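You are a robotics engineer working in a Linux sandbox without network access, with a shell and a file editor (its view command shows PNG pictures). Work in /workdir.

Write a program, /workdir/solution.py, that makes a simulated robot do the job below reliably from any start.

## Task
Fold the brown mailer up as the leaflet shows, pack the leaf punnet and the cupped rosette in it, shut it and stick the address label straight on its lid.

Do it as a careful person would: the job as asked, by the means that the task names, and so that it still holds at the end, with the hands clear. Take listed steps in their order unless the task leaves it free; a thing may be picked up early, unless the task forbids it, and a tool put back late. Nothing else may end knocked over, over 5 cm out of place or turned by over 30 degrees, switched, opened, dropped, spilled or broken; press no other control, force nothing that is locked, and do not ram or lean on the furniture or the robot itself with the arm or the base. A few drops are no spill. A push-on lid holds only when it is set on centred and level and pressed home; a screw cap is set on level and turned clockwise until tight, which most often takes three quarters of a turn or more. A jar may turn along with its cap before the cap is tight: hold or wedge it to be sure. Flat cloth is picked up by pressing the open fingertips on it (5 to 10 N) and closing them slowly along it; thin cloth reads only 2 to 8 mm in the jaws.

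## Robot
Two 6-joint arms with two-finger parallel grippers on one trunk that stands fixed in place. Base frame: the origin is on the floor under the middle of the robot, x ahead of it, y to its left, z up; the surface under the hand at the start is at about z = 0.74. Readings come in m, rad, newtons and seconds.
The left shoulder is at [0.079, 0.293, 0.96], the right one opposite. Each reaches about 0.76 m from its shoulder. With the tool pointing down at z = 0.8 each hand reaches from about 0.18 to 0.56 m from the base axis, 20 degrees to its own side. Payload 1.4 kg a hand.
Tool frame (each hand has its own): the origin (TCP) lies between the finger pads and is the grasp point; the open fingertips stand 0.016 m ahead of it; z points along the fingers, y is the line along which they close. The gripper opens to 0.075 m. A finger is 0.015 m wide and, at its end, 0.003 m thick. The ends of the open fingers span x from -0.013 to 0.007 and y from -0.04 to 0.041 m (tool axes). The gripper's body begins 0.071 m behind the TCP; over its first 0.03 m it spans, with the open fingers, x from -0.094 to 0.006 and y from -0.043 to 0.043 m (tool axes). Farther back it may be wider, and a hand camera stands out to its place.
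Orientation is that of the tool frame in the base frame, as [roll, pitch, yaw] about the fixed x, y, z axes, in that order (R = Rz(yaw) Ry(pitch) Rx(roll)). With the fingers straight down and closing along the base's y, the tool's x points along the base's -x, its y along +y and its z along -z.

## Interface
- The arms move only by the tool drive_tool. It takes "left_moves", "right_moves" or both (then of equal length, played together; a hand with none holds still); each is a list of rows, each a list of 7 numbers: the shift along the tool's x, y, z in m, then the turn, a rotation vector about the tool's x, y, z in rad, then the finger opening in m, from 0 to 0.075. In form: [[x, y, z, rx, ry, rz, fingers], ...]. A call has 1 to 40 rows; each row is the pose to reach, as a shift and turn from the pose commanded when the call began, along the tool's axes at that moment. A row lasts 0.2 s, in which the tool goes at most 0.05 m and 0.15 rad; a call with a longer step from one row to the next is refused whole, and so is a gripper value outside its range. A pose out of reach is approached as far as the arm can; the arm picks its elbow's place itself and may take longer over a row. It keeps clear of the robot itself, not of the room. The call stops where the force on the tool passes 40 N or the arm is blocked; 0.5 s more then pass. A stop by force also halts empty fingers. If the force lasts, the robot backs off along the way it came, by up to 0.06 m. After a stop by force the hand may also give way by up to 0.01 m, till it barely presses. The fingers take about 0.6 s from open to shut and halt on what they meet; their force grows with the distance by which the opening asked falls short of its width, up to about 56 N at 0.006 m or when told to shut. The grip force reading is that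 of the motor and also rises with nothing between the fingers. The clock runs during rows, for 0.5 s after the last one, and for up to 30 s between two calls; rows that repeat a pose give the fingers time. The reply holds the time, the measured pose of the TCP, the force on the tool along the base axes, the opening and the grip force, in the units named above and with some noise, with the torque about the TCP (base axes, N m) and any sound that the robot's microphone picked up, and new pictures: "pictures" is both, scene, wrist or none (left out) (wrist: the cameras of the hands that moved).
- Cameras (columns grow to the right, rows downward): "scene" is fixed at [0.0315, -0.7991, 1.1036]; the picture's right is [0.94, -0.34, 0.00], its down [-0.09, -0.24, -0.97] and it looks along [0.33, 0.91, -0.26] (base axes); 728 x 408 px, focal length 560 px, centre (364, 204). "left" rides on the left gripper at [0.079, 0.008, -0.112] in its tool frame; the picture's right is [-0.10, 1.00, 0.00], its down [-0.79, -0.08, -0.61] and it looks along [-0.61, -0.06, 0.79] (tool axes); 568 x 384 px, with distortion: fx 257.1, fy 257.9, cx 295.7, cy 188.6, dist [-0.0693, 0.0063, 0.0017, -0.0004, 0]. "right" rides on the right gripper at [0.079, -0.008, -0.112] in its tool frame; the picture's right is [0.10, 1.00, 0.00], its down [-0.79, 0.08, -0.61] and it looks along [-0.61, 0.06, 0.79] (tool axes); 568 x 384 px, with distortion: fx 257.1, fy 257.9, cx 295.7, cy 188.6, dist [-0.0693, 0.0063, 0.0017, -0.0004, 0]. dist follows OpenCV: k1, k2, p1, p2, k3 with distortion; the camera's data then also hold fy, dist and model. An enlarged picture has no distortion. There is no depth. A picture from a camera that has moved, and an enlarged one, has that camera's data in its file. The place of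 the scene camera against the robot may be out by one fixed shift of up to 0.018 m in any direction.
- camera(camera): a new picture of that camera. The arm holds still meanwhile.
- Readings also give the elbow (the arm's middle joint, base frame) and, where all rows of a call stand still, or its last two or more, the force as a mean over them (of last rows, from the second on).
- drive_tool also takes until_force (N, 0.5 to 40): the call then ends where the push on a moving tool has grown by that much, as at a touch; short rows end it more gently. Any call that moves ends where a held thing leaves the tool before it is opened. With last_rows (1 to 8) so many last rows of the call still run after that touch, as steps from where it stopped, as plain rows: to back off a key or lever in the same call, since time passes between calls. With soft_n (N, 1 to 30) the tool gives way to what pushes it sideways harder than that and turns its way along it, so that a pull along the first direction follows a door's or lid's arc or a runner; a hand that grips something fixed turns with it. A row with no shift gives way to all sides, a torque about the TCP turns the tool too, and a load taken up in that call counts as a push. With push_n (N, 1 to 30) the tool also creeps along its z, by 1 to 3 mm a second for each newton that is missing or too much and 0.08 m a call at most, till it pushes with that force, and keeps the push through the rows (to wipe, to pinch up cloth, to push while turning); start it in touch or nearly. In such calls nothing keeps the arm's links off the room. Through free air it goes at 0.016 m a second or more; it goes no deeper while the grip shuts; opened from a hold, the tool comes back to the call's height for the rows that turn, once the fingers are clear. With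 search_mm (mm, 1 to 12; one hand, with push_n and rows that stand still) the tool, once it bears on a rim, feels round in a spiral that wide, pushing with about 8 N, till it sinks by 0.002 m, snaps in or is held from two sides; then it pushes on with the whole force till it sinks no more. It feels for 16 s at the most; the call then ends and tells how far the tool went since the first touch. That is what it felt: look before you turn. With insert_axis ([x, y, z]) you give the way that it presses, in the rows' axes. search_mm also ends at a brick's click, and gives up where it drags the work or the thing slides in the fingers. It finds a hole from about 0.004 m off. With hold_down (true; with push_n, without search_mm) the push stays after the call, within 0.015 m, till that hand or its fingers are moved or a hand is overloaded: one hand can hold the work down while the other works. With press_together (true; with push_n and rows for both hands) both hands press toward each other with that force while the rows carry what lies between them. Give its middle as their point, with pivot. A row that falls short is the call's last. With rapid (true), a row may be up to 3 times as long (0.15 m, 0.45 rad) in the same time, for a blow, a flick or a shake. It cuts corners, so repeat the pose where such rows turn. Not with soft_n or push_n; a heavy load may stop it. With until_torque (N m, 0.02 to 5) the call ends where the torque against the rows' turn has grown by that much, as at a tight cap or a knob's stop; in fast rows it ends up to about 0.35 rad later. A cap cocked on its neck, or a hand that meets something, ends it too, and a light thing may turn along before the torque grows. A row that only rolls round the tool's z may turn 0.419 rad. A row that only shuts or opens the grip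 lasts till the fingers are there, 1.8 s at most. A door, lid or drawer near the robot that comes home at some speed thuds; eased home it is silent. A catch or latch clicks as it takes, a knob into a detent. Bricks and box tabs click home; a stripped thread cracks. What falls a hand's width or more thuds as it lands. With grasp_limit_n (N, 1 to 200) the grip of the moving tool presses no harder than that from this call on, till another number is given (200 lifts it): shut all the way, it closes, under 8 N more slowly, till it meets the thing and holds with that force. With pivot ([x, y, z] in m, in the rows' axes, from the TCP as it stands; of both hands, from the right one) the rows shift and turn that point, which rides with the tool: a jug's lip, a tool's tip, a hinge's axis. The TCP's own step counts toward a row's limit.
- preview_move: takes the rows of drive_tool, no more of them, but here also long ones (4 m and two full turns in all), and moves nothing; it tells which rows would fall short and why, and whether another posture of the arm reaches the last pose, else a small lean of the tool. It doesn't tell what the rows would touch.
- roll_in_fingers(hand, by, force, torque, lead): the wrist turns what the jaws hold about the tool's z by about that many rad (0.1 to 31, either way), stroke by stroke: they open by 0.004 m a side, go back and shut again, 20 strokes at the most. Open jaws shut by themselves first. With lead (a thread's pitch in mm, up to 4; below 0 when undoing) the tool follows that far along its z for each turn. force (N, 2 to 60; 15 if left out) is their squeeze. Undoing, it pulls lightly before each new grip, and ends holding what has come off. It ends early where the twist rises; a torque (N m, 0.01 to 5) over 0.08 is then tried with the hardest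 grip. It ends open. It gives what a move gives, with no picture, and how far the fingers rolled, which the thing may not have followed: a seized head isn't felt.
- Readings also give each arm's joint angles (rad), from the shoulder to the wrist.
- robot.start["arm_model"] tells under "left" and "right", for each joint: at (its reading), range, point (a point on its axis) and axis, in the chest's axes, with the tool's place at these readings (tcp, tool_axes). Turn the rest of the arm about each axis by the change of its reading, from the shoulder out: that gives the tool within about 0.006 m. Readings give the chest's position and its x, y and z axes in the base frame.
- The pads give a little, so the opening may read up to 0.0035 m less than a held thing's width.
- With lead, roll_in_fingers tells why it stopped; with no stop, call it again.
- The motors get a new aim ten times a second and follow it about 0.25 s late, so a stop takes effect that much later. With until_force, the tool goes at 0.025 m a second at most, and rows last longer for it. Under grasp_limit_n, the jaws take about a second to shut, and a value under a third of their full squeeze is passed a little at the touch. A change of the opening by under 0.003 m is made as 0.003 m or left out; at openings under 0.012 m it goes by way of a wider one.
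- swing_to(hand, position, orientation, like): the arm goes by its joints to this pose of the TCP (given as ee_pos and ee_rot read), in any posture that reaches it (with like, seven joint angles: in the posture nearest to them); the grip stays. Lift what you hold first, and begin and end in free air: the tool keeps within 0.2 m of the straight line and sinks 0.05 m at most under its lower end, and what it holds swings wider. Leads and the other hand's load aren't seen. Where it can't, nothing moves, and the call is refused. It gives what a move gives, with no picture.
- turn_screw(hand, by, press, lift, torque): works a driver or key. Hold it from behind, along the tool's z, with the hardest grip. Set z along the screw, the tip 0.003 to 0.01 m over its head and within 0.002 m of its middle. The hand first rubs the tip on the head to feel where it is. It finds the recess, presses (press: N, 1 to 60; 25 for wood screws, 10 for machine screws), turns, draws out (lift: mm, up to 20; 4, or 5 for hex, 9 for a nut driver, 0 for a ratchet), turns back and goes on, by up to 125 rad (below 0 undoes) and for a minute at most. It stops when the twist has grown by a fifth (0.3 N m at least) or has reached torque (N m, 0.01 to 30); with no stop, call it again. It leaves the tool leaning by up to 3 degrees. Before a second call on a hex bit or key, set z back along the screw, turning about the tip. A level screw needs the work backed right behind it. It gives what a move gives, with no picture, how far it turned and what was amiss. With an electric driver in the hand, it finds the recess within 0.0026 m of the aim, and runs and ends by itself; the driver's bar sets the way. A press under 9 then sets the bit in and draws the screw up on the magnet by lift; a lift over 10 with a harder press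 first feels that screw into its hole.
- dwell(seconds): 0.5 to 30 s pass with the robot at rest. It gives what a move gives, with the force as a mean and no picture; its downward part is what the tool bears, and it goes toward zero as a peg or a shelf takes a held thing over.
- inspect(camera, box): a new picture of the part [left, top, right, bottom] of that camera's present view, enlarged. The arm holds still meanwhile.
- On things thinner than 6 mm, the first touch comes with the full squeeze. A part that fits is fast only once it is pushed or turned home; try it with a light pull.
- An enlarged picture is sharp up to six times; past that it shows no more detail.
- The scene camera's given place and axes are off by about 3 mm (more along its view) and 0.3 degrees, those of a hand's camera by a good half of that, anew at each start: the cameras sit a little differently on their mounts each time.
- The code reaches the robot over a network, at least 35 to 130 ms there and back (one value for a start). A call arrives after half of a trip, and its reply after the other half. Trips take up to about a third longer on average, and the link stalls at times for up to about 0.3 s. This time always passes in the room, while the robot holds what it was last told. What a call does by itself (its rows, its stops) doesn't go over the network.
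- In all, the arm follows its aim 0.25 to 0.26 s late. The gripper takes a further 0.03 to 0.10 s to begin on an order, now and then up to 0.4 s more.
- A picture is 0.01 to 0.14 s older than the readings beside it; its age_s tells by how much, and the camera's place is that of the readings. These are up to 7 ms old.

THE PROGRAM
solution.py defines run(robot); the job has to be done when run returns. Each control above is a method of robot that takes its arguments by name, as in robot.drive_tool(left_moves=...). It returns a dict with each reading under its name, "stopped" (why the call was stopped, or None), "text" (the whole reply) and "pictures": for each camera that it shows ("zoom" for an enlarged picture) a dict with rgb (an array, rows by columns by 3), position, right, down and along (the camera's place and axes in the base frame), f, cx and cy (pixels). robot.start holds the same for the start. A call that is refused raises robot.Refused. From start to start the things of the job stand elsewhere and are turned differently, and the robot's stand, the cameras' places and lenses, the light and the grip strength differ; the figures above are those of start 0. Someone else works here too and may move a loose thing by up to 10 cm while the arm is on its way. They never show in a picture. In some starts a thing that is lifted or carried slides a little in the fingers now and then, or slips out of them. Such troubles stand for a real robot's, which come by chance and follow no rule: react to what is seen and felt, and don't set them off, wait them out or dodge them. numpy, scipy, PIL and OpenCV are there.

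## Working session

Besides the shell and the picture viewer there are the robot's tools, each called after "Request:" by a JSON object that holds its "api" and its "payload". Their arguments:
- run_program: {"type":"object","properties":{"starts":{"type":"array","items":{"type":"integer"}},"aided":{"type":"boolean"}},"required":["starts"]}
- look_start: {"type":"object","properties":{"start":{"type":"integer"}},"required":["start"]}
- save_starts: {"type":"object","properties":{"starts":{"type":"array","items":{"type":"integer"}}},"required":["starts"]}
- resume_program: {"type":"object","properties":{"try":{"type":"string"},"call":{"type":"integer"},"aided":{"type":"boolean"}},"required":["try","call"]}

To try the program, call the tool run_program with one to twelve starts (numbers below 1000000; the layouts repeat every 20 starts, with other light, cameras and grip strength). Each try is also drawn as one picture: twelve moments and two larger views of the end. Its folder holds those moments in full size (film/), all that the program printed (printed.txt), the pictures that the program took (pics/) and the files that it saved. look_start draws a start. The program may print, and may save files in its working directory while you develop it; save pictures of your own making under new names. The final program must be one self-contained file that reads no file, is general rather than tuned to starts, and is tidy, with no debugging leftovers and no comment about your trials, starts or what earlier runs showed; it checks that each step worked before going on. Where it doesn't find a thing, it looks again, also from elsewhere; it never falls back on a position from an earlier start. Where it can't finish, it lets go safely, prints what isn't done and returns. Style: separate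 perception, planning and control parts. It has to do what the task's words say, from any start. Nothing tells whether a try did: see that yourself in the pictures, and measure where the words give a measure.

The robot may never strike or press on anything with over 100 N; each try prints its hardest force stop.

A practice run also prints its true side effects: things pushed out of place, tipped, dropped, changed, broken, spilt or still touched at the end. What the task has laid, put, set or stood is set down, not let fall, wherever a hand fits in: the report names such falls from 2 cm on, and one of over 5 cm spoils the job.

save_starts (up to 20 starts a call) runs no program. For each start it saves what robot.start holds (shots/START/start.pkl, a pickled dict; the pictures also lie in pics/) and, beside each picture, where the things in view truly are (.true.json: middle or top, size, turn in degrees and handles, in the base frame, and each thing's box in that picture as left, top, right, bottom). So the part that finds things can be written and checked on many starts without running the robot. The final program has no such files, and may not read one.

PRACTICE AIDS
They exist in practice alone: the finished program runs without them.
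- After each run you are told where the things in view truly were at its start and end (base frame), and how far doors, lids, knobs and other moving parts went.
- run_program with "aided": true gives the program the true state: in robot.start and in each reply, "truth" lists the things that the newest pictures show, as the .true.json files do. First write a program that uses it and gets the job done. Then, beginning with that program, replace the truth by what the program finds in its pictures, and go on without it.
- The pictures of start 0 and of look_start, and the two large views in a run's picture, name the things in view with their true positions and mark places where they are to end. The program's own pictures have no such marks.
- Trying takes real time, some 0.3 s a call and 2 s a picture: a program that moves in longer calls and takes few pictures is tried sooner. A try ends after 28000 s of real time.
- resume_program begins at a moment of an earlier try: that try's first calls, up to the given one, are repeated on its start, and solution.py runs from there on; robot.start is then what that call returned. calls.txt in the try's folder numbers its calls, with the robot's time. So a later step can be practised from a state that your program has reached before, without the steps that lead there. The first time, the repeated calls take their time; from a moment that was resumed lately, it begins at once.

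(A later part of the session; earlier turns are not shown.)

Request:
{"api": "run_program", "payload": {"starts": [40,41,42,45,46,48,49,50,51,52,56,58], "aided": true}}

```text
start 40: the program ran to its end; ended at 1407 s after 571 calls; force stops 0; side effects: post box front is still touched; picture: runs/117_start40/film.png
truly, at the start (base frame, m): brown mailer middle [0.26, -0.028, 0.741], turned -127.0 degrees; leaf punnet middle [0.474, 0.295, 0.76], turned 32.0 degrees; brown mailer inside top [0.263, -0.03, 0.743], turned -127.0 degrees; cupped rosette middle [0.421, 0.38, 0.763], turned 32.0 degrees; address label middle [0.339, -0.344, 0.815], turned -90.0 degrees; brown mailer back wall middle [0.324, -0.077, 0.741], turned to -0.0 degrees (shut 90.0, open 0.0); brown mailer left front ear middle [0.258, 0.101, 0.741], turned to -0.0 degrees (shut 90.0, open 0.0); brown mailer left wall top middle [0.35, 0.092, 0.741], turned to -0.0 degrees (shut 90.0, open 0.0); brown mailer left inner wall middle [0.371, 0.119, 0.741], turned to -0.0 degrees (shut 90.0, open 0.0); brown mailer left outer wall middle [0.329, 0.064, 0.741], turned to -0.0 degrees (shut 90.0, open 0.0); brown mailer right back ear middle [0.262, -0.156, 0.741], turned to 0.0 degrees (shut 90.0, open 0.0); brown mailer right outer wall middle [0.19, -0.12, 0.741], turned to -0.0 degrees (shut 90.0, open 0.0); brown mailer front wall middle [0.196, 0.02, 0.741], turned to 0.0 degrees (shut 90.0, open 0.0); brown mailer left back ear middle [0.384, 0.005, 0.741], turned to 0.0 degrees (shut 90.0, open 0.0); brown mailer lid middle [0.387, -0.124, 0.741], turned to -0.0 degrees (shut 90.0, open 0.0); brown mailer right wall top middle [0.169, -0.147, 0.741], turned to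 -0.0 degrees (shut 90.0, open 0.0)
truly, at the end (base frame, m): brown mailer middle [0.385, -0.057, 0.741], turned -80.0 degrees; leaf punnet middle [0.474, 0.295, 0.76], turned 32.0 degrees; brown mailer inside top [0.389, -0.057, 0.743], turned -80.0 degrees; cupped rosette middle [0.421, 0.38, 0.763], turned 32.0 degrees; address label middle [0.339, -0.344, 0.815], turned -90.0 degrees; brown mailer right front ear middle [0.354, -0.165, 0.771], turned to -1.2 degrees (shut 90.0, open 0.0); brown mailer front wall middle [0.337, -0.065, 0.773], turned to 91.6 degrees (shut 90.0, open 0.0); brown mailer right outer wall middle [0.404, -0.171, 0.742], turned to 0.5 degrees (shut 90.0, open 0.0); brown mailer right wall top middle [0.409, -0.205, 0.742], turned to -0.0 degrees (shut 90.0, open 0.0); brown mailer left inner wall middle [0.369, 0.035, 0.808], turned to 72.8 degrees (shut 90.0, open 0.0); brown mailer right back ear middle [0.459, -0.147, 0.77], turned to -12.3 degrees (shut 90.0, open 0.0); brown mailer left lid wing middle [0.435, 0.047, 0.85], turned to 1.2 degrees (shut 90.0, open 0.0); brown mailer back wall middle [0.438, -0.048, 0.773], turned to 80.2 degrees (shut 90.0, open 0.0); brown mailer left wall top middle [0.364, 0.063, 0.795], turned to 35.4 degrees (shut 90.0, open 0.0); brown mailer tuck flap middle [0.463, -0.044, 0.925], turned to 1.0 degrees (shut 90.0, open 0.0); brown mailer lid middle [0.451, -0.046, 0.85], turned to 0.4 degrees (shut 90.0, open 0.0)
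truly, parts that move: brown mailer back wall turns from 90 (shut) to 0 (open) degrees: -0 at the start, -0 to 148.6 on the way, 80.2 at the end; brown mailer left front ear turns from 90 (shut) to 0 (open) degrees: -0 at the start, -1.7 to 161.1 on the way, 89.9 at the end; brown mailer left wall top turns from 90 (shut) to 0 (open) degrees: -0 at the start, -0 to 68.8 on the way, 35.4 at the end; brown mailer left inner wall turns from 90 (shut) to 0 (open) degrees: -0 at the start, -0 to 121.7 on the way, 72.8 at the end; brown mailer left outer wall turns from 90 (shut) to 0 (open) degrees: -0 at the start, -0 to 90.7 on the way, 51.9 at the end; brown mailer right back ear turns from 90 (shut) to 0 (open) degrees: 0 at the start, -29.1 to 0.2 on the way, -12.3 at the end; brown mailer right outer wall turns from 90 (shut) to 0 (open) degrees: -0 at the start, -0.2 to 4.6 on the way, 0.5 at the end; brown mailer front wall turns from 90 (shut) to 0 (open) degrees: 0 at the start, 0 to 103.6 on the way, 91.6 at the end
FAILED in folding the sides Trouble('the left wall did not work')

start 41: the program ran to its end; ended at 2304 s after 899 calls; force stops 0; side effects: none; picture: runs/117_start41/film.png
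truly, at the start (base frame, m): brown mailer middle [0.282, -0.097, 0.741], turned -84.0 degrees; leaf punnet middle [0.357, 0.23, 0.76], turned -59.0 degrees; brown mailer inside top [0.286, -0.096, 0.743], turned -84.0 degrees; cupped rosette middle [0.442, 0.282, 0.763], turned -59.0 degrees; address label middle [0.419, -0.427, 0.815], turned -106.0 degrees; brown mailer right back ear middle [0.371, -0.189, 0.741], turned to 0.0 degrees (shut 90.0, open 0.0); brown mailer left inner wall middle [0.264, 0.086, 0.741], turned to -0.0 degrees (shut 90.0, open 0.0); brown mailer right outer wall middle [0.294, -0.211, 0.741], turned to -0.0 degrees (shut 90.0, open 0.0); brown mailer left wall top middle [0.267, 0.052, 0.741], turned to -0.0 degrees (shut 90.0, open 0.0); brown mailer back wall middle [0.363, -0.088, 0.741], turned to -0.0 degrees (shut 90.0, open 0.0); brown mailer right wall top middle [0.298, -0.246, 0.741], turned to -0.0 degrees (shut 90.0, open 0.0); brown mailer right lid wing middle [0.45, -0.175, 0.741], turned to 0.0 degrees (shut 90.0, open 0.0); brown mailer left outer wall middle [0.271, 0.018, 0.741], turned to -0.0 degrees (shut 90.0, open 0.0); brown mailer left back ear middle [0.351, 0.012, 0.741], turned to 0.0 degrees (shut 90.0, open 0.0); brown mailer right inner wall middle [0.301, -0.28, 0.741], turned to -0.0 degrees (shut 90.0, open 0.0); brown mailer lid middle [0.441, -0.08, 0.741], turned to -0.0 degrees (shut 90.0, open 0.0)
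truly, at the end (base frame, m): brown mailer middle [0.401, 0.008, 0.741], turned -105.0 degrees; leaf punnet middle [0.396, -0.019, 0.751], turned -16.0 degrees; cupped rosette middle [0.419, 0.042, 0.754], turned 13.0 degrees; address label middle [0.398, -0.016, 0.804], turned -106.0 degrees; label feeder middle [0.464, -0.439, 0.777], turned -106.0 degrees; small brown potting board middle [0.401, 0.263, 0.746], turned -61.0 degrees; brown mailer left wall top middle [0.422, 0.086, 0.805], turned to 89.7 degrees (shut 90.0, open 0.0); brown mailer right wall top middle [0.38, -0.069, 0.805], turned to 84.9 degrees (shut 90.0, open 0.0); brown mailer left front ear middle [0.395, 0.093, 0.772], turned to 89.4 degrees (shut 90.0, open 0.0); brown mailer left outer wall middle [0.423, 0.089, 0.773], turned to 89.6 degrees (shut 90.0, open 0.0); brown mailer right outer wall middle [0.379, -0.072, 0.773], turned to 89.6 degrees (shut 90.0, open 0.0); brown mailer left inner wall middle [0.421, 0.082, 0.774], turned to 89.6 degrees (shut 90.0, open 0.0); brown mailer left lid wing middle [0.422, 0.077, 0.779], turned to 91.3 degrees (shut 90.0, open 0.0); brown mailer right inner wall middle [0.381, -0.065, 0.774], turned to 94.4 degrees (shut 90.0, open 0.0); brown mailer right lid wing middle [0.384, -0.061, 0.779], turned to 91.9 degrees (shut 90.0, open 0.0); brown mailer right front ear middle [0.353, -0.062, 0.772], turned to 89.4 degrees (shut 90.0, open 0.0)
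truly, parts that move: brown mailer right back ear turns from 90 (shut) to 0 (open) degrees: 0 at the start, -29.9 to 154.9 on the way, 89.4 at the end; brown mailer left inner wall turns from 90 (shut) to 0 (open) degrees: -0 at the start, -0 to 109.2 on the way, 89.6 at the end; brown mailer right outer wall turns from 90 (shut) to 0 (open) degrees: -0 at the start, -0 to 90.5 on the way, 89.6 at the end; brown mailer left wall top turns from 90 (shut) to 0 (open) degrees: -0 at the start, -0.3 to 96.1 on the way, 89.7 at the end; brown mailer back wall turns from 90 (shut) to 0 (open) degrees: -0 at the start, -0 to 148.8 on the way, 91.2 at the end; brown mailer right wall top turns from 90 (shut) to 0 (open) degrees: -0 at the start, -0 to 98.3 on the way, 84.9 at the end; brown mailer right lid wing turns from 90 (shut) to 0 (open) degrees: 0 at the start, 0 to 153.9 on the way, 91.9 at the end; brown mailer left outer wall turns from 90 (shut) to 0 (open) degrees: -0 at the start, -0.2 to 90.8 on the way, 89.6 at the end
the left back ear fold: the front wall is not between the fingers; looking again
the left back ear fold: the front wall is not between the fingers; looking again
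the left back ear fold: the front wall is not between the fingers; looking again
the left wall: the front wall is not between the fingers; looking again
the left wall: the wall is not flat between the jaws; looking again
done sticking the label on

start 42: the program ran to its end; ended at 1863 s after 803 calls; force stops 1, the hardest at 40 N; side effects: none; picture: runs/117_start42/film.png
truly, at the start (base frame, m): brown mailer middle [0.344, 0.043, 0.741], turned -61.0 degrees; leaf punnet middle [0.445, 0.315, 0.76], turned 88.0 degrees; brown mailer inside top [0.347, 0.045, 0.743], turned -61.0 degrees; cupped rosette middle [0.345, 0.319, 0.763], turned 88.0 degrees; address label middle [0.473, -0.264, 0.815], turned -121.0 degrees; brown mailer front wall middle [0.273, 0.004, 0.741], turned to 0.0 degrees (shut 90.0, open 0.0); brown mailer right front ear middle [0.323, -0.084, 0.741], turned to -0.0 degrees (shut 90.0, open 0.0); brown mailer left inner wall middle [0.255, 0.204, 0.741], turned to -0.0 degrees (shut 90.0, open 0.0); brown mailer left wall top middle [0.272, 0.174, 0.741], turned to -0.0 degrees (shut 90.0, open 0.0); brown mailer left back ear middle [0.364, 0.17, 0.741], turned to 0.0 degrees (shut 90.0, open 0.0); small brown potting board middle [0.395, 0.317, 0.746], turned 88.0 degrees; brown mailer left outer wall middle [0.288, 0.144, 0.741], turned to -0.0 degrees (shut 90.0, open 0.0); brown mailer left lid wing middle [0.437, 0.203, 0.741], turned to 0.0 degrees (shut 90.0, open 0.0); brown mailer right outer wall middle [0.399, -0.058, 0.741], turned to -0.0 degrees (shut 90.0, open 0.0); brown mailer left front ear middle [0.226, 0.094, 0.741], turned to -0.0 degrees (shut 90.0, open 0.0); brown mailer right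 wall top middle [0.416, -0.088, 0.741], turned to -0.0 degrees (shut 90.0, open 0.0)
truly, at the end (base frame, m): brown mailer middle [0.377, 0.008, 0.741], turned -108.0 degrees; leaf punnet middle [0.369, -0.02, 0.751], turned -17.0 degrees; cupped rosette middle [0.397, 0.041, 0.754], turned 145.0 degrees; address label middle [0.37, -0.019, 0.804], turned -110.0 degrees; small brown potting board middle [0.395, 0.317, 0.746], turned 88.0 degrees; label feeder middle [0.513, -0.288, 0.777], turned -121.0 degrees; brown mailer left wall top middle [0.403, 0.084, 0.805], turned to 87.3 degrees (shut 90.0, open 0.0); brown mailer left front ear middle [0.376, 0.093, 0.772], turned to 89.4 degrees (shut 90.0, open 0.0); brown mailer left outer wall middle [0.404, 0.087, 0.773], turned to 89.6 degrees (shut 90.0, open 0.0); brown mailer left inner wall middle [0.401, 0.08, 0.774], turned to 92.0 degrees (shut 90.0, open 0.0); brown mailer left lid wing middle [0.402, 0.075, 0.779], turned to 90.6 degrees (shut 90.0, open 0.0); brown mailer left back ear middle [0.428, 0.075, 0.771], turned to 89.4 degrees (shut 90.0, open 0.0); brown mailer right wall top middle [0.352, -0.068, 0.805], turned to 87.8 degrees (shut 90.0, open 0.0); brown mailer right outer wall middle [0.351, -0.071, 0.773], turned to 89.6 degrees (shut 90.0, open 0.0); brown mailer right inner wall middle [0.353, -0.065, 0.774], turned to 91.5 degrees (shut 90.0, open 0.0); brown mailer right lid wing middle [0.356, -0.06, 0.779], turned to 91.7 degrees (shut 90.0, open 0.0)
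truly, parts that move: brown mailer front wall turns from 90 (shut) to 0 (open) degrees: 0 at the start, 0 to 96.3 on the way, 89.2 at the end; brown mailer right front ear turns from 90 (shut) to 0 (open) degrees: -0 at the start, -1.6 to 157.4 on the way, 89.4 at the end; brown mailer left inner wall turns from 90 (shut) to 0 (open) degrees: -0 at the start, -0.1 to 111.2 on the way, 92 at the end; brown mailer left wall top turns from 90 (shut) to 0 (open) degrees: -0 at the start, -0.3 to 89 on the way, 87.3 at the end; brown mailer left back ear turns from 90 (shut) to 0 (open) degrees: 0 at the start, -30.5 to 159.7 on the way, 89.4 at the end; brown mailer left outer wall turns from 90 (shut) to 0 (open) degrees: -0 at the start, -0 to 90.6 on the way, 89.6 at the end; brown mailer left lid wing turns from 90 (shut) to 0 (open) degrees: 0 at the start, 0 to 152.5 on the way, 90.6 at the end; brown mailer right outer wall turns from 90 (shut) to 0 (open) degrees: -0 at the start, -0 to 90.4 on the way, 89.6 at the end
done sticking the label on

start 45: the program ran to its end; ended at 1831 s after 778 calls; force stops 0; side effects: none; picture: runs/117_start45/film.png
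truly, at the start (base frame, m): brown mailer middle [0.255, -0.011, 0.741], turned -82.0 degrees; leaf punnet middle [0.49, 0.351, 0.76], turned 130.0 degrees; brown mailer inside top [0.259, -0.011, 0.743], turned -82.0 degrees; cupped rosette middle [0.413, 0.287, 0.763], turned 130.0 degrees; address label middle [0.351, -0.38, 0.815], turned -96.0 degrees; brown mailer left back ear middle [0.318, 0.101, 0.741], turned to 0.0 degrees (shut 90.0, open 0.0); brown mailer left inner wall middle [0.228, 0.171, 0.741], turned to -0.0 degrees (shut 90.0, open 0.0); brown mailer left lid wing middle [0.399, 0.106, 0.741], turned to 0.0 degrees (shut 90.0, open 0.0); brown mailer left wall top middle [0.233, 0.137, 0.741], turned to -0.0 degrees (shut 90.0, open 0.0); brown mailer left outer wall middle [0.238, 0.103, 0.741], turned to -0.0 degrees (shut 90.0, open 0.0); small brown potting board middle [0.451, 0.319, 0.746], turned 130.0 degrees; brown mailer right outer wall middle [0.272, -0.125, 0.741], turned to -0.0 degrees (shut 90.0, open 0.0); brown mailer right front ear middle [0.191, -0.123, 0.741], turned to -0.0 degrees (shut 90.0, open 0.0); brown mailer right wall top middle [0.277, -0.159, 0.741], turned to -0.0 degrees (shut 90.0, open 0.0); brown mailer right back ear middle [0.348, -0.1, 0.741], turned to 0.0 degrees (shut 90.0, open 0.0); brown mailer front wall middle [0.176, -0.023, 0.741], turned to 0.0 degrees (shut 90.0, open 0.0)
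truly, at the end (base frame, m): brown mailer middle [0.378, -0.004, 0.741], turned -70.0 degrees; leaf punnet middle [0.391, -0.029, 0.751], turned -161.0 degrees; cupped rosette middle [0.372, 0.036, 0.754], turned -136.0 degrees; address label middle [0.391, -0.03, 0.804], turned -71.0 degrees; label feeder middle [0.398, -0.385, 0.777], turned -96.0 degrees; small brown potting board middle [0.451, 0.319, 0.746], turned 130.0 degrees; brown mailer left wall top middle [0.352, 0.072, 0.805], turned to 88.4 degrees (shut 90.0, open 0.0); brown mailer right wall top middle [0.405, -0.08, 0.805], turned to 86.3 degrees (shut 90.0, open 0.0); brown mailer right front ear middle [0.379, -0.089, 0.772], turned to 89.4 degrees (shut 90.0, open 0.0); brown mailer left back ear middle [0.377, 0.08, 0.771], turned to 89.4 degrees (shut 90.0, open 0.0); brown mailer left outer wall middle [0.35, 0.075, 0.773], turned to 89.6 degrees (shut 90.0, open 0.0); brown mailer right outer wall middle [0.406, -0.083, 0.773], turned to 89.6 degrees (shut 90.0, open 0.0); brown mailer left lid wing middle [0.356, 0.064, 0.779], turned to 90.4 degrees (shut 90.0, open 0.0); brown mailer right inner wall middle [0.404, -0.076, 0.774], turned to 93.0 degrees (shut 90.0, open 0.0); brown mailer left inner wall middle [0.353, 0.068, 0.774], turned to 91.0 degrees (shut 90.0, open 0.0); brown mailer right lid wing middle [0.404, -0.072, 0.779], turned to 89.3 degrees (shut 90.0, open 0.0)
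truly, parts that move: brown mailer left back ear turns from 90 (shut) to 0 (open) degrees: 0 at the start, -29 to 158.9 on the way, 89.4 at the end; brown mailer left inner wall turns from 90 (shut) to 0 (open) degrees: -0 at the start, -0 to 111.1 on the way, 91 at the end; brown mailer left lid wing turns from 90 (shut) to 0 (open) degrees: 0 at the start, 0 to 154.6 on the way, 90.4 at the end; brown mailer left wall top turns from 90 (shut) to 0 (open) degrees: -0 at the start, -0 to 91 on the way, 88.4 at the end; brown mailer left outer wall turns from 90 (shut) to 0 (open) degrees: -0 at the start, -0 to 90.5 on the way, 89.6 at the end; brown mailer right outer wall turns from 90 (shut) to 0 (open) degrees: -0 at the start, -0 to 90.5 on the way, 89.6 at the end; brown mailer right front ear turns from 90 (shut) to 0 (open) degrees: -0 at the start, -5.9 to 156.4 on the way, 89.4 at the end; brown mailer right wall top turns from 90 (shut) to 0 (open) degrees: -0 at the start, -0.3 to 98.3 on the way, 86.3 at the end
done sticking the label on

start 46: the program ran to its end; ended at 2120 s after 907 calls; force stops 0; side effects: none; picture: runs/117_start46/film.png
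truly, at the start (base frame, m): brown mailer middle [0.308, -0.116, 0.741], turned -65.0 degrees; leaf punnet middle [0.289, 0.263, 0.76], turned -106.0 degrees; brown mailer inside top [0.312, -0.115, 0.743], turned -65.0 degrees; cupped rosette middle [0.385, 0.236, 0.763], turned -106.0 degrees; address label middle [0.333, -0.387, 0.815], turned -119.0 degrees; brown mailer left inner wall middle [0.23, 0.05, 0.741], turned to -0.0 degrees (shut 90.0, open 0.0); brown mailer left wall top middle [0.245, 0.019, 0.741], turned to -0.0 degrees (shut 90.0, open 0.0); brown mailer left outer wall middle [0.259, -0.012, 0.741], turned to -0.0 degrees (shut 90.0, open 0.0); brown mailer front wall middle [0.236, -0.15, 0.741], turned to 0.0 degrees (shut 90.0, open 0.0); brown mailer left back ear middle [0.337, 0.009, 0.741], turned to 0.0 degrees (shut 90.0, open 0.0); brown mailer right front ear middle [0.28, -0.242, 0.741], turned to -0.0 degrees (shut 90.0, open 0.0); brown mailer right outer wall middle [0.357, -0.221, 0.741], turned to -0.0 degrees (shut 90.0, open 0.0); brown mailer right wall top middle [0.372, -0.252, 0.741], turned to -0.0 degrees (shut 90.0, open 0.0); brown mailer left lid wing middle [0.412, 0.037, 0.741], turned to 0.0 degrees (shut 90.0, open 0.0); brown mailer back wall middle [0.381, -0.082, 0.741], turned to -0.0 degrees (shut 90.0, open 0.0); brown mailer left front ear middle [0.194, -0.058, 0.741], turned to -0.0 degrees (shut 90.0, open 0.0)
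truly, at the end (base frame, m): brown mailer middle [0.378, 0.019, 0.741], turned -101.0 degrees; leaf punnet middle [0.375, -0.009, 0.751], turned -12.0 degrees; cupped rosette middle [0.387, 0.056, 0.754], turned -113.0 degrees; address label middle [0.375, -0.008, 0.805], turned -101.0 degrees; label feeder middle [0.374, -0.41, 0.777], turned -119.0 degrees; small brown potting board middle [0.339, 0.252, 0.746], turned -104.0 degrees; brown mailer left wall top middle [0.393, 0.097, 0.804], turned to 93.5 degrees (shut 90.0, open 0.0); brown mailer left front ear middle [0.365, 0.103, 0.772], turned to 89.4 degrees (shut 90.0, open 0.0); brown mailer left outer wall middle [0.394, 0.101, 0.773], turned to 89.6 degrees (shut 90.0, open 0.0); brown mailer left inner wall middle [0.392, 0.094, 0.773], turned to 85.8 degrees (shut 90.0, open 0.0); brown mailer left lid wing middle [0.393, 0.088, 0.779], turned to 91.4 degrees (shut 90.0, open 0.0); brown mailer left back ear middle [0.419, 0.092, 0.771], turned to 89.4 degrees (shut 90.0, open 0.0); brown mailer right wall top middle [0.362, -0.06, 0.805], turned to 80.1 degrees (shut 90.0, open 0.0); brown mailer right outer wall middle [0.361, -0.063, 0.773], turned to 89.6 degrees (shut 90.0, open 0.0); brown mailer right inner wall middle [0.363, -0.056, 0.775], turned to 99.2 degrees (shut 90.0, open 0.0); brown mailer right lid wing middle [0.365, -0.052, 0.779], turned to 90.1 degrees (shut 90.0, open 0.0)
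truly, parts that move: brown mailer left inner wall turns from 90 (shut) to 0 (open) degrees: -0 at the start, -0 to 110.4 on the way, 85.8 at the end; brown mailer left wall top turns from 90 (shut) to 0 (open) degrees: -0 at the start, -0.2 to 94.9 on the way, 93.5 at the end; brown mailer left outer wall turns from 90 (shut) to 0 (open) degrees: -0 at the start, -0 to 90.5 on the way, 89.6 at the end; brown mailer front wall turns from 90 (shut) to 0 (open) degrees: 0 at the start, 0 to 98.8 on the way, 89.2 at the end; brown mailer left back ear turns from 90 (shut) to 0 (open) degrees: 0 at the start, -27.8 to 157.7 on the way, 89.4 at the end; brown mailer right front ear turns from 90 (shut) to 0 (open) degrees: -0 at the start, -1.5 to 161.8 on the way, 89.4 at the end; brown mailer right outer wall turns from 90 (shut) to 0 (open) degrees: -0 at the start, -0 to 90.4 on the way, 89.6 at the end; brown mailer right wall top turns from 90 (shut) to 0 (open) degrees: -0 at the start, -0.1 to 98.3 on the way, 80.1 at the end
the left back ear fold: the front wall is not between the fingers; looking again
the left back ear fold: the front wall is not between the fingers; looking again
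the left back ear fold: the front wall is not between the fingers; looking again
packing the punnet: the punnet is no longer there; looking again
the label: the right arm was stopped on its way; looking again
done sticking the label on

start 48: the program ran to its end; ended at 1399 s after 568 calls; force stops 0; side effects: post box front is still touched; picture: runs/117_start48/film.png
truly, at the start (base frame, m): brown mailer middle [0.324, -0.048, 0.741], turned -126.0 degrees; leaf punnet middle [0.538, 0.393, 0.76], turned -176.0 degrees; brown mailer inside top [0.327, -0.05, 0.743], turned -126.0 degrees; cupped rosette middle [0.544, 0.293, 0.763], turned -176.0 degrees; address label middle [0.374, -0.317, 0.815], turned -90.0 degrees; brown mailer back wall middle [0.389, -0.095, 0.741], turned to -0.0 degrees (shut 90.0, open 0.0); brown mailer right outer wall middle [0.256, -0.14, 0.741], turned to -0.0 degrees (shut 90.0, open 0.0); brown mailer right back ear middle [0.328, -0.176, 0.741], turned to 0.0 degrees (shut 90.0, open 0.0); brown mailer front wall middle [0.259, 0.0, 0.741], turned to 0.0 degrees (shut 90.0, open 0.0); brown mailer right wall top middle [0.235, -0.169, 0.741], turned to -0.0 degrees (shut 90.0, open 0.0); brown mailer right front ear middle [0.2, -0.083, 0.741], turned to -0.0 degrees (shut 90.0, open 0.0); brown mailer lid middle [0.452, -0.142, 0.741], turned to -0.0 degrees (shut 90.0, open 0.0); brown mailer right lid wing middle [0.396, -0.218, 0.741], turned to 0.0 degrees (shut 90.0, open 0.0); brown mailer right inner wall middle [0.215, -0.196, 0.741], turned to -0.0 degrees (shut 90.0, open 0.0); brown mailer left back ear middle [0.447, -0.012, 0.741], turned to 0.0 degrees (shut 90.0, open 0.0);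 brown mailer left outer wall middle [0.391, 0.045, 0.741], turned to -0.0 degrees (shut 90.0, open 0.0)
truly, at the end (base frame, m): brown mailer middle [0.402, -0.028, 0.742], turned -91.0 degrees; leaf punnet middle [0.538, 0.393, 0.76], turned -176.0 degrees; brown mailer inside top [0.406, -0.028, 0.743], turned -91.0 degrees; cupped rosette middle [0.544, 0.293, 0.763], turned -176.0 degrees; address label middle [0.374, -0.317, 0.815], turned -90.0 degrees; brown mailer right front ear middle [0.351, -0.129, 0.771], turned to 0.4 degrees (shut 90.0, open 0.0); brown mailer front wall middle [0.353, -0.027, 0.773], turned to 90.9 degrees (shut 90.0, open 0.0); brown mailer left lid wing middle [0.469, 0.065, 0.85], turned to 0.7 degrees (shut 90.0, open 0.0); brown mailer left inner wall middle [0.404, 0.066, 0.807], turned to 69.3 degrees (shut 90.0, open 0.0); brown mailer left wall top middle [0.405, 0.095, 0.794], turned to 40.8 degrees (shut 90.0, open 0.0); brown mailer right outer wall middle [0.399, -0.143, 0.742], turned to 0.5 degrees (shut 90.0, open 0.0); brown mailer left back ear middle [0.436, 0.051, 0.774], turned to 89.2 degrees (shut 90.0, open 0.0); brown mailer left outer wall middle [0.404, 0.075, 0.766], turned to 50.3 degrees (shut 90.0, open 0.0); brown mailer right wall top middle [0.398, -0.178, 0.742], turned to -0.1 degrees (shut 90.0, open 0.0); brown mailer right back ear middle [0.457, -0.131, 0.771], turned to -11.6 degrees (shut 90.0, open 0.0); brown mailer left front ear middle [0.376, 0.052, 0.771], turned to 89.6 degrees (shut 90.0, open 0.0)
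truly, parts that move: brown mailer back wall turns from 90 (shut) to 0 (open) degrees: -0 at the start, -0 to 147.3 on the way, 81.4 at the end; brown mailer right outer wall turns from 90 (shut) to 0 (open) degrees: -0 at the start, -0 to 3 on the way, 0.5 at the end; brown mailer right back ear turns from 90 (shut) to 0 (open) degrees: 0 at the start, -26.2 to 0.1 on the way, -11.6 at the end; brown mailer front wall turns from 90 (shut) to 0 (open) degrees: 0 at the start, 0 to 98.7 on the way, 90.9 at the end; brown mailer right wall top turns from 90 (shut) to 0 (open) degrees: -0 at the start, -0.2 to -0 on the way, -0.1 at the end; brown mailer right front ear turns from 90 (shut) to 0 (open) degrees: -0 at the start, -1.5 to 0.5 on the way, 0.4 at the end; brown mailer lid turns from 90 (shut) to 0 (open) degrees: -0 at the start, -0.6 to 10.9 on the way, -0.3 at the end; brown mailer right lid wing turns from 90 (shut) to 0 (open) degrees: 0 at the start, 0 to 0.8 on the way, 0.7 at the end
FAILED in folding the sides Trouble('the left wall did not work')

start 49: the program ran to its end; ended at 2286 s after 980 calls; force stops 0; side effects: none; picture: runs/117_start49/film.png
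truly, at the start (base frame, m): brown mailer middle [0.331, -0.025, 0.741], turned -119.0 degrees; leaf punnet middle [0.486, 0.352, 0.76], turned 137.0 degrees; brown mailer inside top [0.335, -0.027, 0.743], turned -119.0 degrees; cupped rosette middle [0.418, 0.278, 0.763], turned 137.0 degrees; address label middle [0.33, -0.34, 0.815], turned -124.0 degrees; brown mailer left front ear middle [0.312, 0.102, 0.741], turned to -0.0 degrees (shut 90.0, open 0.0); brown mailer left wall top middle [0.404, 0.106, 0.741], turned to -0.0 degrees (shut 90.0, open 0.0); brown mailer left outer wall middle [0.387, 0.076, 0.741], turned to -0.0 degrees (shut 90.0, open 0.0); brown mailer left inner wall middle [0.421, 0.136, 0.741], turned to -0.0 degrees (shut 90.0, open 0.0); brown mailer front wall middle [0.261, 0.014, 0.741], turned to 0.0 degrees (shut 90.0, open 0.0); brown mailer right outer wall middle [0.275, -0.125, 0.741], turned to -0.0 degrees (shut 90.0, open 0.0); brown mailer right front ear middle [0.213, -0.075, 0.741], turned to -0.0 degrees (shut 90.0, open 0.0); brown mailer right wall top middle [0.258, -0.155, 0.741], turned to -0.0 degrees (shut 90.0, open 0.0); brown mailer right inner wall middle [0.242, -0.185, 0.741], turned to -0.0 degrees (shut 90.0, open 0.0); brown mailer right back ear middle [0.351, -0.152, 0.741], turned to 0.0 degrees (shut 90.0, open 0.0); brown mailer left back ear middle [0.45, 0.025, 0.741], turned to 0.0 degrees (shut 90.0, open 0.0)
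truly, at the end (base frame, m): brown mailer middle [0.384, 0.013, 0.741], turned -106.0 degrees; leaf punnet middle [0.379, -0.016, 0.751], turned 164.0 degrees; cupped rosette middle [0.408, 0.044, 0.754], turned 65.0 degrees; address label middle [0.379, -0.012, 0.804], turned -107.0 degrees; label feeder middle [0.369, -0.366, 0.777], turned -124.0 degrees; small brown potting board middle [0.452, 0.315, 0.746], turned 137.0 degrees; brown mailer left wall top middle [0.407, 0.09, 0.804], turned to 93.5 degrees (shut 90.0, open 0.0); brown mailer right wall top middle [0.361, -0.064, 0.805], turned to 86.3 degrees (shut 90.0, open 0.0); brown mailer left front ear middle [0.38, 0.098, 0.772], turned to 89.4 degrees (shut 90.0, open 0.0); brown mailer left outer wall middle [0.408, 0.093, 0.773], turned to 89.6 degrees (shut 90.0, open 0.0); brown mailer left inner wall middle [0.406, 0.086, 0.773], turned to 85.9 degrees (shut 90.0, open 0.0); brown mailer left lid wing middle [0.406, 0.081, 0.779], turned to 91.3 degrees (shut 90.0, open 0.0); brown mailer right outer wall middle [0.36, -0.067, 0.773], turned to 89.6 degrees (shut 90.0, open 0.0); brown mailer right inner wall middle [0.362, -0.06, 0.774], turned to 93.0 degrees (shut 90.0, open 0.0); brown mailer right lid wing middle [0.366, -0.055, 0.779], turned to 93.5 degrees (shut 90.0, open 0.0); brown mailer left back ear middle [0.432, 0.082, 0.771], turned to 89.4 degrees (shut 90.0, open 0.0)
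truly, parts that move: brown mailer left front ear turns from 90 (shut) to 0 (open) degrees: -0 at the start, -0.4 to 160.3 on the way, 89.4 at the end; brown mailer left wall top turns from 90 (shut) to 0 (open) degrees: -0 at the start, -0.8 to 94.8 on the way, 93.5 at the end; brown mailer left outer wall turns from 90 (shut) to 0 (open) degrees: -0 at the start, -0 to 90.6 on the way, 89.6 at the end; brown mailer left inner wall turns from 90 (shut) to 0 (open) degrees: -0 at the start, -0.7 to 111.4 on the way, 85.9 at the end; brown mailer front wall turns from 90 (shut) to 0 (open) degrees: 0 at the start, 0 to 100.7 on the way, 89.2 at the end; brown mailer right outer wall turns from 90 (shut) to 0 (open) degrees: -0 at the start, -0 to 90.5 on the way, 89.6 at the end; brown mailer right front ear turns from 90 (shut) to 0 (open) degrees: -0 at the start, -7.3 to 158.5 on the way, 89.4 at the end; brown mailer right wall top turns from 90 (shut) to 0 (open) degrees: -0 at the start, -0 to 98.7 on the way, 86.3 at the end
done sticking the label on

start 50: the program ran to its end; ended at 2044 s after 873 calls; force stops 1, the hardest at 52 N; side effects: none; picture: runs/117_start50/film.png
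truly, at the start (base frame, m): brown mailer middle [0.364, -0.058, 0.741], turned -63.0 degrees; leaf punnet middle [0.511, 0.295, 0.76], turned 90.0 degrees; brown mailer inside top [0.368, -0.056, 0.743], turned -63.0 degrees; cupped rosette middle [0.411, 0.295, 0.763], turned 90.0 degrees; address label middle [0.415, -0.343, 0.815], turned -94.0 degrees; brown mailer right front ear middle [0.341, -0.184, 0.741], turned to -0.0 degrees (shut 90.0, open 0.0); brown mailer front wall middle [0.293, -0.095, 0.741], turned to 0.0 degrees (shut 90.0, open 0.0); brown mailer right outer wall middle [0.417, -0.16, 0.741], turned to -0.0 degrees (shut 90.0, open 0.0); brown mailer right wall top middle [0.433, -0.191, 0.741], turned to -0.0 degrees (shut 90.0, open 0.0); brown mailer left front ear middle [0.247, -0.004, 0.741], turned to -0.0 degrees (shut 90.0, open 0.0); brown mailer left inner wall middle [0.28, 0.105, 0.741], turned to -0.0 degrees (shut 90.0, open 0.0); brown mailer right inner wall middle [0.449, -0.221, 0.741], turned to -0.0 degrees (shut 90.0, open 0.0); brown mailer left wall top middle [0.295, 0.075, 0.741], turned to -0.0 degrees (shut 90.0, open 0.0); brown mailer right back ear middle [0.481, -0.111, 0.741], turned to 0.0 degrees (shut 90.0, open 0.0); brown mailer back wall middle [0.436, -0.021, 0.741], turned to -0.0 degrees (shut 90.0, open 0.0); brown mailer left outer wall middle [0.311, 0.044, 0.741], turned to -0.0 degrees (shut 90.0, open 0.0)
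truly, at the end (base frame, m): leaf punnet middle [0.382, -0.023, 0.751], turned 163.0 degrees; cupped rosette middle [0.405, 0.038, 0.754], turned 147.0 degrees; address label middle [0.381, -0.019, 0.804], turned -108.0 degrees; label feeder middle [0.462, -0.346, 0.777], turned -94.0 degrees; small brown potting board middle [0.461, 0.295, 0.746], turned 90.0 degrees; brown mailer left wall top middle [0.412, 0.08, 0.805], turned to 79.9 degrees (shut 90.0, open 0.0); brown mailer right wall top middle [0.364, -0.073, 0.805], turned to 87.0 degrees (shut 90.0, open 0.0); brown mailer left front ear middle [0.385, 0.089, 0.772], turned to 89.4 degrees (shut 90.0, open 0.0); brown mailer left outer wall middle [0.413, 0.083, 0.773], turned to 89.6 degrees (shut 90.0, open 0.0); brown mailer right outer wall middle [0.363, -0.076, 0.773], turned to 89.6 degrees (shut 90.0, open 0.0); brown mailer left inner wall middle [0.411, 0.077, 0.775], turned to 99.3 degrees (shut 90.0, open 0.0); brown mailer left lid wing middle [0.411, 0.071, 0.779], turned to 92.5 degrees (shut 90.0, open 0.0); brown mailer right inner wall middle [0.365, -0.069, 0.774], turned to 92.3 degrees (shut 90.0, open 0.0); brown mailer right lid wing middle [0.368, -0.064, 0.779], turned to 93.8 degrees (shut 90.0, open 0.0); brown mailer right front ear middle [0.337, -0.064, 0.772], turned to 89.4 degrees (shut 90.0, open 0.0); brown mailer left back ear middle [0.438, 0.072, 0.771], turned to 89.4 degrees (shut 90.0, open 0.0)
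truly, parts that move: brown mailer right front ear turns from 90 (shut) to 0 (open) degrees: -0 at the start, -5.8 to 161.8 on the way, 89.4 at the end; brown mailer front wall turns from 90 (shut) to 0 (open) degrees: 0 at the start, 0 to 95.9 on the way, 89.2 at the end; brown mailer right outer wall turns from 90 (shut) to 0 (open) degrees: -0 at the start, -0.8 to 90.5 on the way, 89.6 at the end; brown mailer right wall top turns from 90 (shut) to 0 (open) degrees: -0 at the start, -0.4 to 98.1 on the way, 87 at the end; brown mailer left front ear turns from 90 (shut) to 0 (open) degrees: -0 at the start, -1.5 to 161.9 on the way, 89.4 at the end; brown mailer left inner wall turns from 90 (shut) to 0 (open) degrees: -0 at the start, -0 to 109.9 on the way, 99.3 at the end; brown mailer right inner wall turns from 90 (shut) to 0 (open) degrees: -0 at the start, -0 to 100.8 on the way, 92.3 at the end; brown mailer left wall top turns from 90 (shut) to 0 (open) degrees: -0 at the start, -0 to 85.9 on the way, 79.9 at the end
the left back ear fold: the front wall is not between the fingers; looking again
the right back ear fold: the front wall is not between the fingers; looking again
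done sticking the label on

start 51: the program ran to its end; ended at 2266 s after 969 calls; force stops 0; side effects: none; picture: runs/117_start51/film.png
truly, at the start (base frame, m): brown mailer middle [0.288, 0.091, 0.741], turned -96.0 degrees; leaf punnet middle [0.44, 0.447, 0.76], turned -103.0 degrees; brown mailer inside top [0.292, 0.091, 0.743], turned -96.0 degrees; cupped rosette middle [0.537, 0.425, 0.763], turned -103.0 degrees; address label middle [0.363, -0.183, 0.815], turned -120.0 degrees; brown mailer right outer wall middle [0.276, -0.023, 0.741], turned to -0.0 degrees (shut 90.0, open 0.0); brown mailer right front ear middle [0.199, -0.002, 0.741], turned to -0.0 degrees (shut 90.0, open 0.0); brown mailer right wall top middle [0.273, -0.058, 0.741], turned to -0.0 degrees (shut 90.0, open 0.0); brown mailer front wall middle [0.208, 0.099, 0.741], turned to 0.0 degrees (shut 90.0, open 0.0); brown mailer right back ear middle [0.356, -0.017, 0.741], turned to 0.0 degrees (shut 90.0, open 0.0); brown mailer right inner wall middle [0.269, -0.092, 0.741], turned to -0.0 degrees (shut 90.0, open 0.0); brown mailer back wall middle [0.368, 0.083, 0.741], turned to -0.0 degrees (shut 90.0, open 0.0); brown mailer right lid wing middle [0.436, -0.019, 0.741], turned to 0.0 degrees (shut 90.0, open 0.0); brown mailer left inner wall middle [0.306, 0.274, 0.741], turned to -0.0 degrees (shut 90.0, open 0.0); brown mailer left front ear middle [0.219, 0.2, 0.741], turned to -0.0 degrees (shut 90.0, open 0.0); brown mailer left outer wall middle [0.299, 0.206, 0.741], turned to -0.0 degrees (shut 90.0, open 0.0)
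truly, at the end (base frame, m): leaf punnet middle [0.384, -0.015, 0.751], turned 169.0 degrees; address label middle [0.383, -0.012, 0.804], turned -101.0 degrees; small brown potting board middle [0.488, 0.436, 0.746], turned -103.0 degrees; label feeder middle [0.404, -0.207, 0.777], turned -120.0 degrees; brown mailer left wall top middle [0.401, 0.093, 0.804], turned to 91.2 degrees (shut 90.0, open 0.0); brown mailer left outer wall middle [0.402, 0.096, 0.773], turned to 89.6 degrees (shut 90.0, open 0.0); brown mailer left inner wall middle [0.401, 0.089, 0.774], turned to 88.1 degrees (shut 90.0, open 0.0); brown mailer right wall top middle [0.371, -0.064, 0.804], turned to 93.7 degrees (shut 90.0, open 0.0); brown mailer right outer wall middle [0.37, -0.068, 0.773], turned to 89.6 degrees (shut 90.0, open 0.0); brown mailer right lid wing middle [0.374, -0.057, 0.779], turned to 89.9 degrees (shut 90.0, open 0.0); brown mailer right front ear middle [0.343, -0.059, 0.772], turned to 89.4 degrees (shut 90.0, open 0.0); brown mailer right inner wall middle [0.372, -0.061, 0.773], turned to 85.6 degrees (shut 90.0, open 0.0); brown mailer lid middle [0.386, 0.014, 0.802], turned to 91.5 degrees (shut 90.0, open 0.0); brown mailer front wall middle [0.337, 0.024, 0.773], turned to 89.2 degrees (shut 90.0, open 0.0); brown mailer tuck flap middle [0.34, 0.023, 0.772], turned to 88.1 degrees (shut 90.0, open 0.0)
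truly, parts that move: brown mailer right outer wall turns from 90 (shut) to 0 (open) degrees: -0 at the start, -0 to 90.5 on the way, 89.6 at the end; brown mailer right front ear turns from 90 (shut) to 0 (open) degrees: -0 at the start, -1.4 to 156 on the way, 89.4 at the end; brown mailer right wall top turns from 90 (shut) to 0 (open) degrees: -0 at the start, -0.1 to 94.9 on the way, 93.7 at the end; brown mailer front wall turns from 90 (shut) to 0 (open) degrees: 0 at the start, 0 to 96.9 on the way, 89.2 at the end; brown mailer right back ear turns from 90 (shut) to 0 (open) degrees: 0 at the start, -33 to 159.4 on the way, 89.4 at the end; brown mailer right inner wall turns from 90 (shut) to 0 (open) degrees: -0 at the start, -0 to 110.2 on the way, 85.6 at the end; brown mailer back wall turns from 90 (shut) to 0 (open) degrees: -0 at the start, -0 to 149.6 on the way, 91.2 at the end; brown mailer right lid wing turns from 90 (shut) to 0 (open) degrees: 0 at the start, 0 to 150.7 on the way, 89.9 at the end
the right back ear fold: the front wall is not between the fingers; looking again
the right back ear fold: the front wall is not between the fingers; looking again
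the right back ear fold: the front wall is not between the fingers; looking again
packing the punnet: the punnet is no longer there; looking again
done sticking the label on

start 52: the program ran to its end; ended at 1924 s after 833 calls; force stops 0; side effects: none; picture: runs/117_start52/film.png
truly, at the start (base frame, m): brown mailer middle [0.287, -0.039, 0.741], turned -73.0 degrees; leaf punnet middle [0.295, 0.293, 0.76], turned -118.0 degrees; brown mailer inside top [0.291, -0.038, 0.743], turned -73.0 degrees; cupped rosette middle [0.384, 0.247, 0.763], turned -118.0 degrees; address label middle [0.343, -0.409, 0.815], turned -71.0 degrees; brown mailer right outer wall middle [0.32, -0.149, 0.741], turned to -0.0 degrees (shut 90.0, open 0.0); brown mailer right wall top middle [0.33, -0.182, 0.741], turned to -0.0 degrees (shut 90.0, open 0.0); brown mailer right back ear middle [0.392, -0.113, 0.741], turned to 0.0 degrees (shut 90.0, open 0.0); brown mailer right front ear middle [0.241, -0.158, 0.741], turned to -0.0 degrees (shut 90.0, open 0.0); brown mailer right inner wall middle [0.34, -0.215, 0.741], turned to -0.0 degrees (shut 90.0, open 0.0); brown mailer back wall middle [0.365, -0.016, 0.741], turned to -0.0 degrees (shut 90.0, open 0.0); brown mailer front wall middle [0.211, -0.062, 0.741], turned to 0.0 degrees (shut 90.0, open 0.0); brown mailer left inner wall middle [0.235, 0.137, 0.741], turned to -0.0 degrees (shut 90.0, open 0.0); brown mailer left wall top middle [0.244, 0.105, 0.741], turned to -0.0 degrees (shut 90.0, open 0.0); brown mailer left back ear middle [0.334, 0.081, 0.741], turned to 0.0 degrees (shut 90.0, open 0.0); brown mailer left outer wall middle [0.254, 0.071, 0.741], turned to -0.0 degrees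 (shut 90.0, open 0.0)
truly, at the end (base frame, m): brown mailer middle [0.392, -0.011, 0.741], turned -73.0 degrees; leaf punnet middle [0.403, -0.037, 0.751], turned -165.0 degrees; cupped rosette middle [0.39, 0.028, 0.754], turned -49.0 degrees; address label middle [0.402, -0.036, 0.805], turned -74.0 degrees; label feeder middle [0.387, -0.394, 0.777], turned -71.0 degrees; small brown potting board middle [0.345, 0.278, 0.746], turned -113.0 degrees; brown mailer right wall top middle [0.415, -0.088, 0.805], turned to 89.4 degrees (shut 90.0, open 0.0); brown mailer right front ear middle [0.388, -0.096, 0.772], turned to 89.5 degrees (shut 90.0, open 0.0); brown mailer right outer wall middle [0.416, -0.091, 0.773], turned to 89.6 degrees (shut 90.0, open 0.0); brown mailer left wall top middle [0.369, 0.066, 0.804], turned to 91.4 degrees (shut 90.0, open 0.0); brown mailer right inner wall middle [0.414, -0.084, 0.774], turned to 89.9 degrees (shut 90.0, open 0.0); brown mailer right lid wing middle [0.414, -0.078, 0.779], turned to 95.2 degrees (shut 90.0, open 0.0); brown mailer left outer wall middle [0.368, 0.069, 0.773], turned to 89.6 degrees (shut 90.0, open 0.0); brown mailer left back ear middle [0.395, 0.073, 0.771], turned to 89.4 degrees (shut 90.0, open 0.0); brown mailer left inner wall middle [0.37, 0.062, 0.774], turned to 88.0 degrees (shut 90.0, open 0.0); brown mailer left lid wing middle [0.373, 0.057, 0.779], turned to 92.7 degrees (shut 90.0, open 0.0)
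truly, parts that move: brown mailer right outer wall turns from 90 (shut) to 0 (open) degrees: -0 at the start, -0 to 90.5 on the way, 89.6 at the end; brown mailer right wall top turns from 90 (shut) to 0 (open) degrees: -0 at the start, -0.2 to 98.2 on the way, 89.4 at the end; brown mailer right back ear turns from 90 (shut) to 0 (open) degrees: 0 at the start, -27.6 to 156.7 on the way, 89.4 at the end; brown mailer right front ear turns from 90 (shut) to 0 (open) degrees: -0 at the start, -1.8 to 155.1 on the way, 89.5 at the end; brown mailer right inner wall turns from 90 (shut) to 0 (open) degrees: -0 at the start, -0 to 110.2 on the way, 89.9 at the end; brown mailer back wall turns from 90 (shut) to 0 (open) degrees: -0 at the start, -0 to 147.7 on the way, 91.2 at the end; brown mailer front wall turns from 90 (shut) to 0 (open) degrees: 0 at the start, 0 to 97.9 on the way, 89.2 at the end; brown mailer left inner wall turns from 90 (shut) to 0 (open) degrees: -0 at the start, -0 to 103.5 on the way, 88 at the end
done sticking the label on

start 56: the program ran to its end; ended at 1827 s after 793 calls; force stops 0; side effects: none; picture: runs/117_start56/film.png
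truly, at the start (base frame, m): brown mailer middle [0.291, -0.104, 0.741], turned -85.0 degrees; leaf punnet middle [0.411, 0.218, 0.76], turned -26.0 degrees; brown mailer inside top [0.295, -0.103, 0.743], turned -85.0 degrees; cupped rosette middle [0.454, 0.308, 0.763], turned -26.0 degrees; address label middle [0.336, -0.424, 0.815], turned -81.0 degrees; brown mailer left inner wall middle [0.274, 0.079, 0.741], turned to -0.0 degrees (shut 90.0, open 0.0); brown mailer left wall top middle [0.277, 0.045, 0.741], turned to -0.0 degrees (shut 90.0, open 0.0); brown mailer left outer wall middle [0.28, 0.011, 0.741], turned to -0.0 degrees (shut 90.0, open 0.0); brown mailer left front ear middle [0.203, -0.01, 0.741], turned to -0.0 degrees (shut 90.0, open 0.0); brown mailer left back ear middle [0.36, 0.005, 0.741], turned to 0.0 degrees (shut 90.0, open 0.0); brown mailer right outer wall middle [0.302, -0.218, 0.741], turned to -0.0 degrees (shut 90.0, open 0.0); brown mailer right wall top middle [0.305, -0.253, 0.741], turned to -0.0 degrees (shut 90.0, open 0.0); brown mailer right back ear middle [0.379, -0.197, 0.741], turned to 0.0 degrees (shut 90.0, open 0.0); brown mailer right inner wall middle [0.308, -0.287, 0.741], turned to -0.0 degrees (shut 90.0, open 0.0); brown mailer right front ear middle [0.222, -0.212, 0.741], turned to -0.0 degrees (shut 90.0, open 0.0); brown mailer back wall middle [0.371, -0.096, 0.741], turned to -0.0 degrees (shut 90.0, open 0.0)
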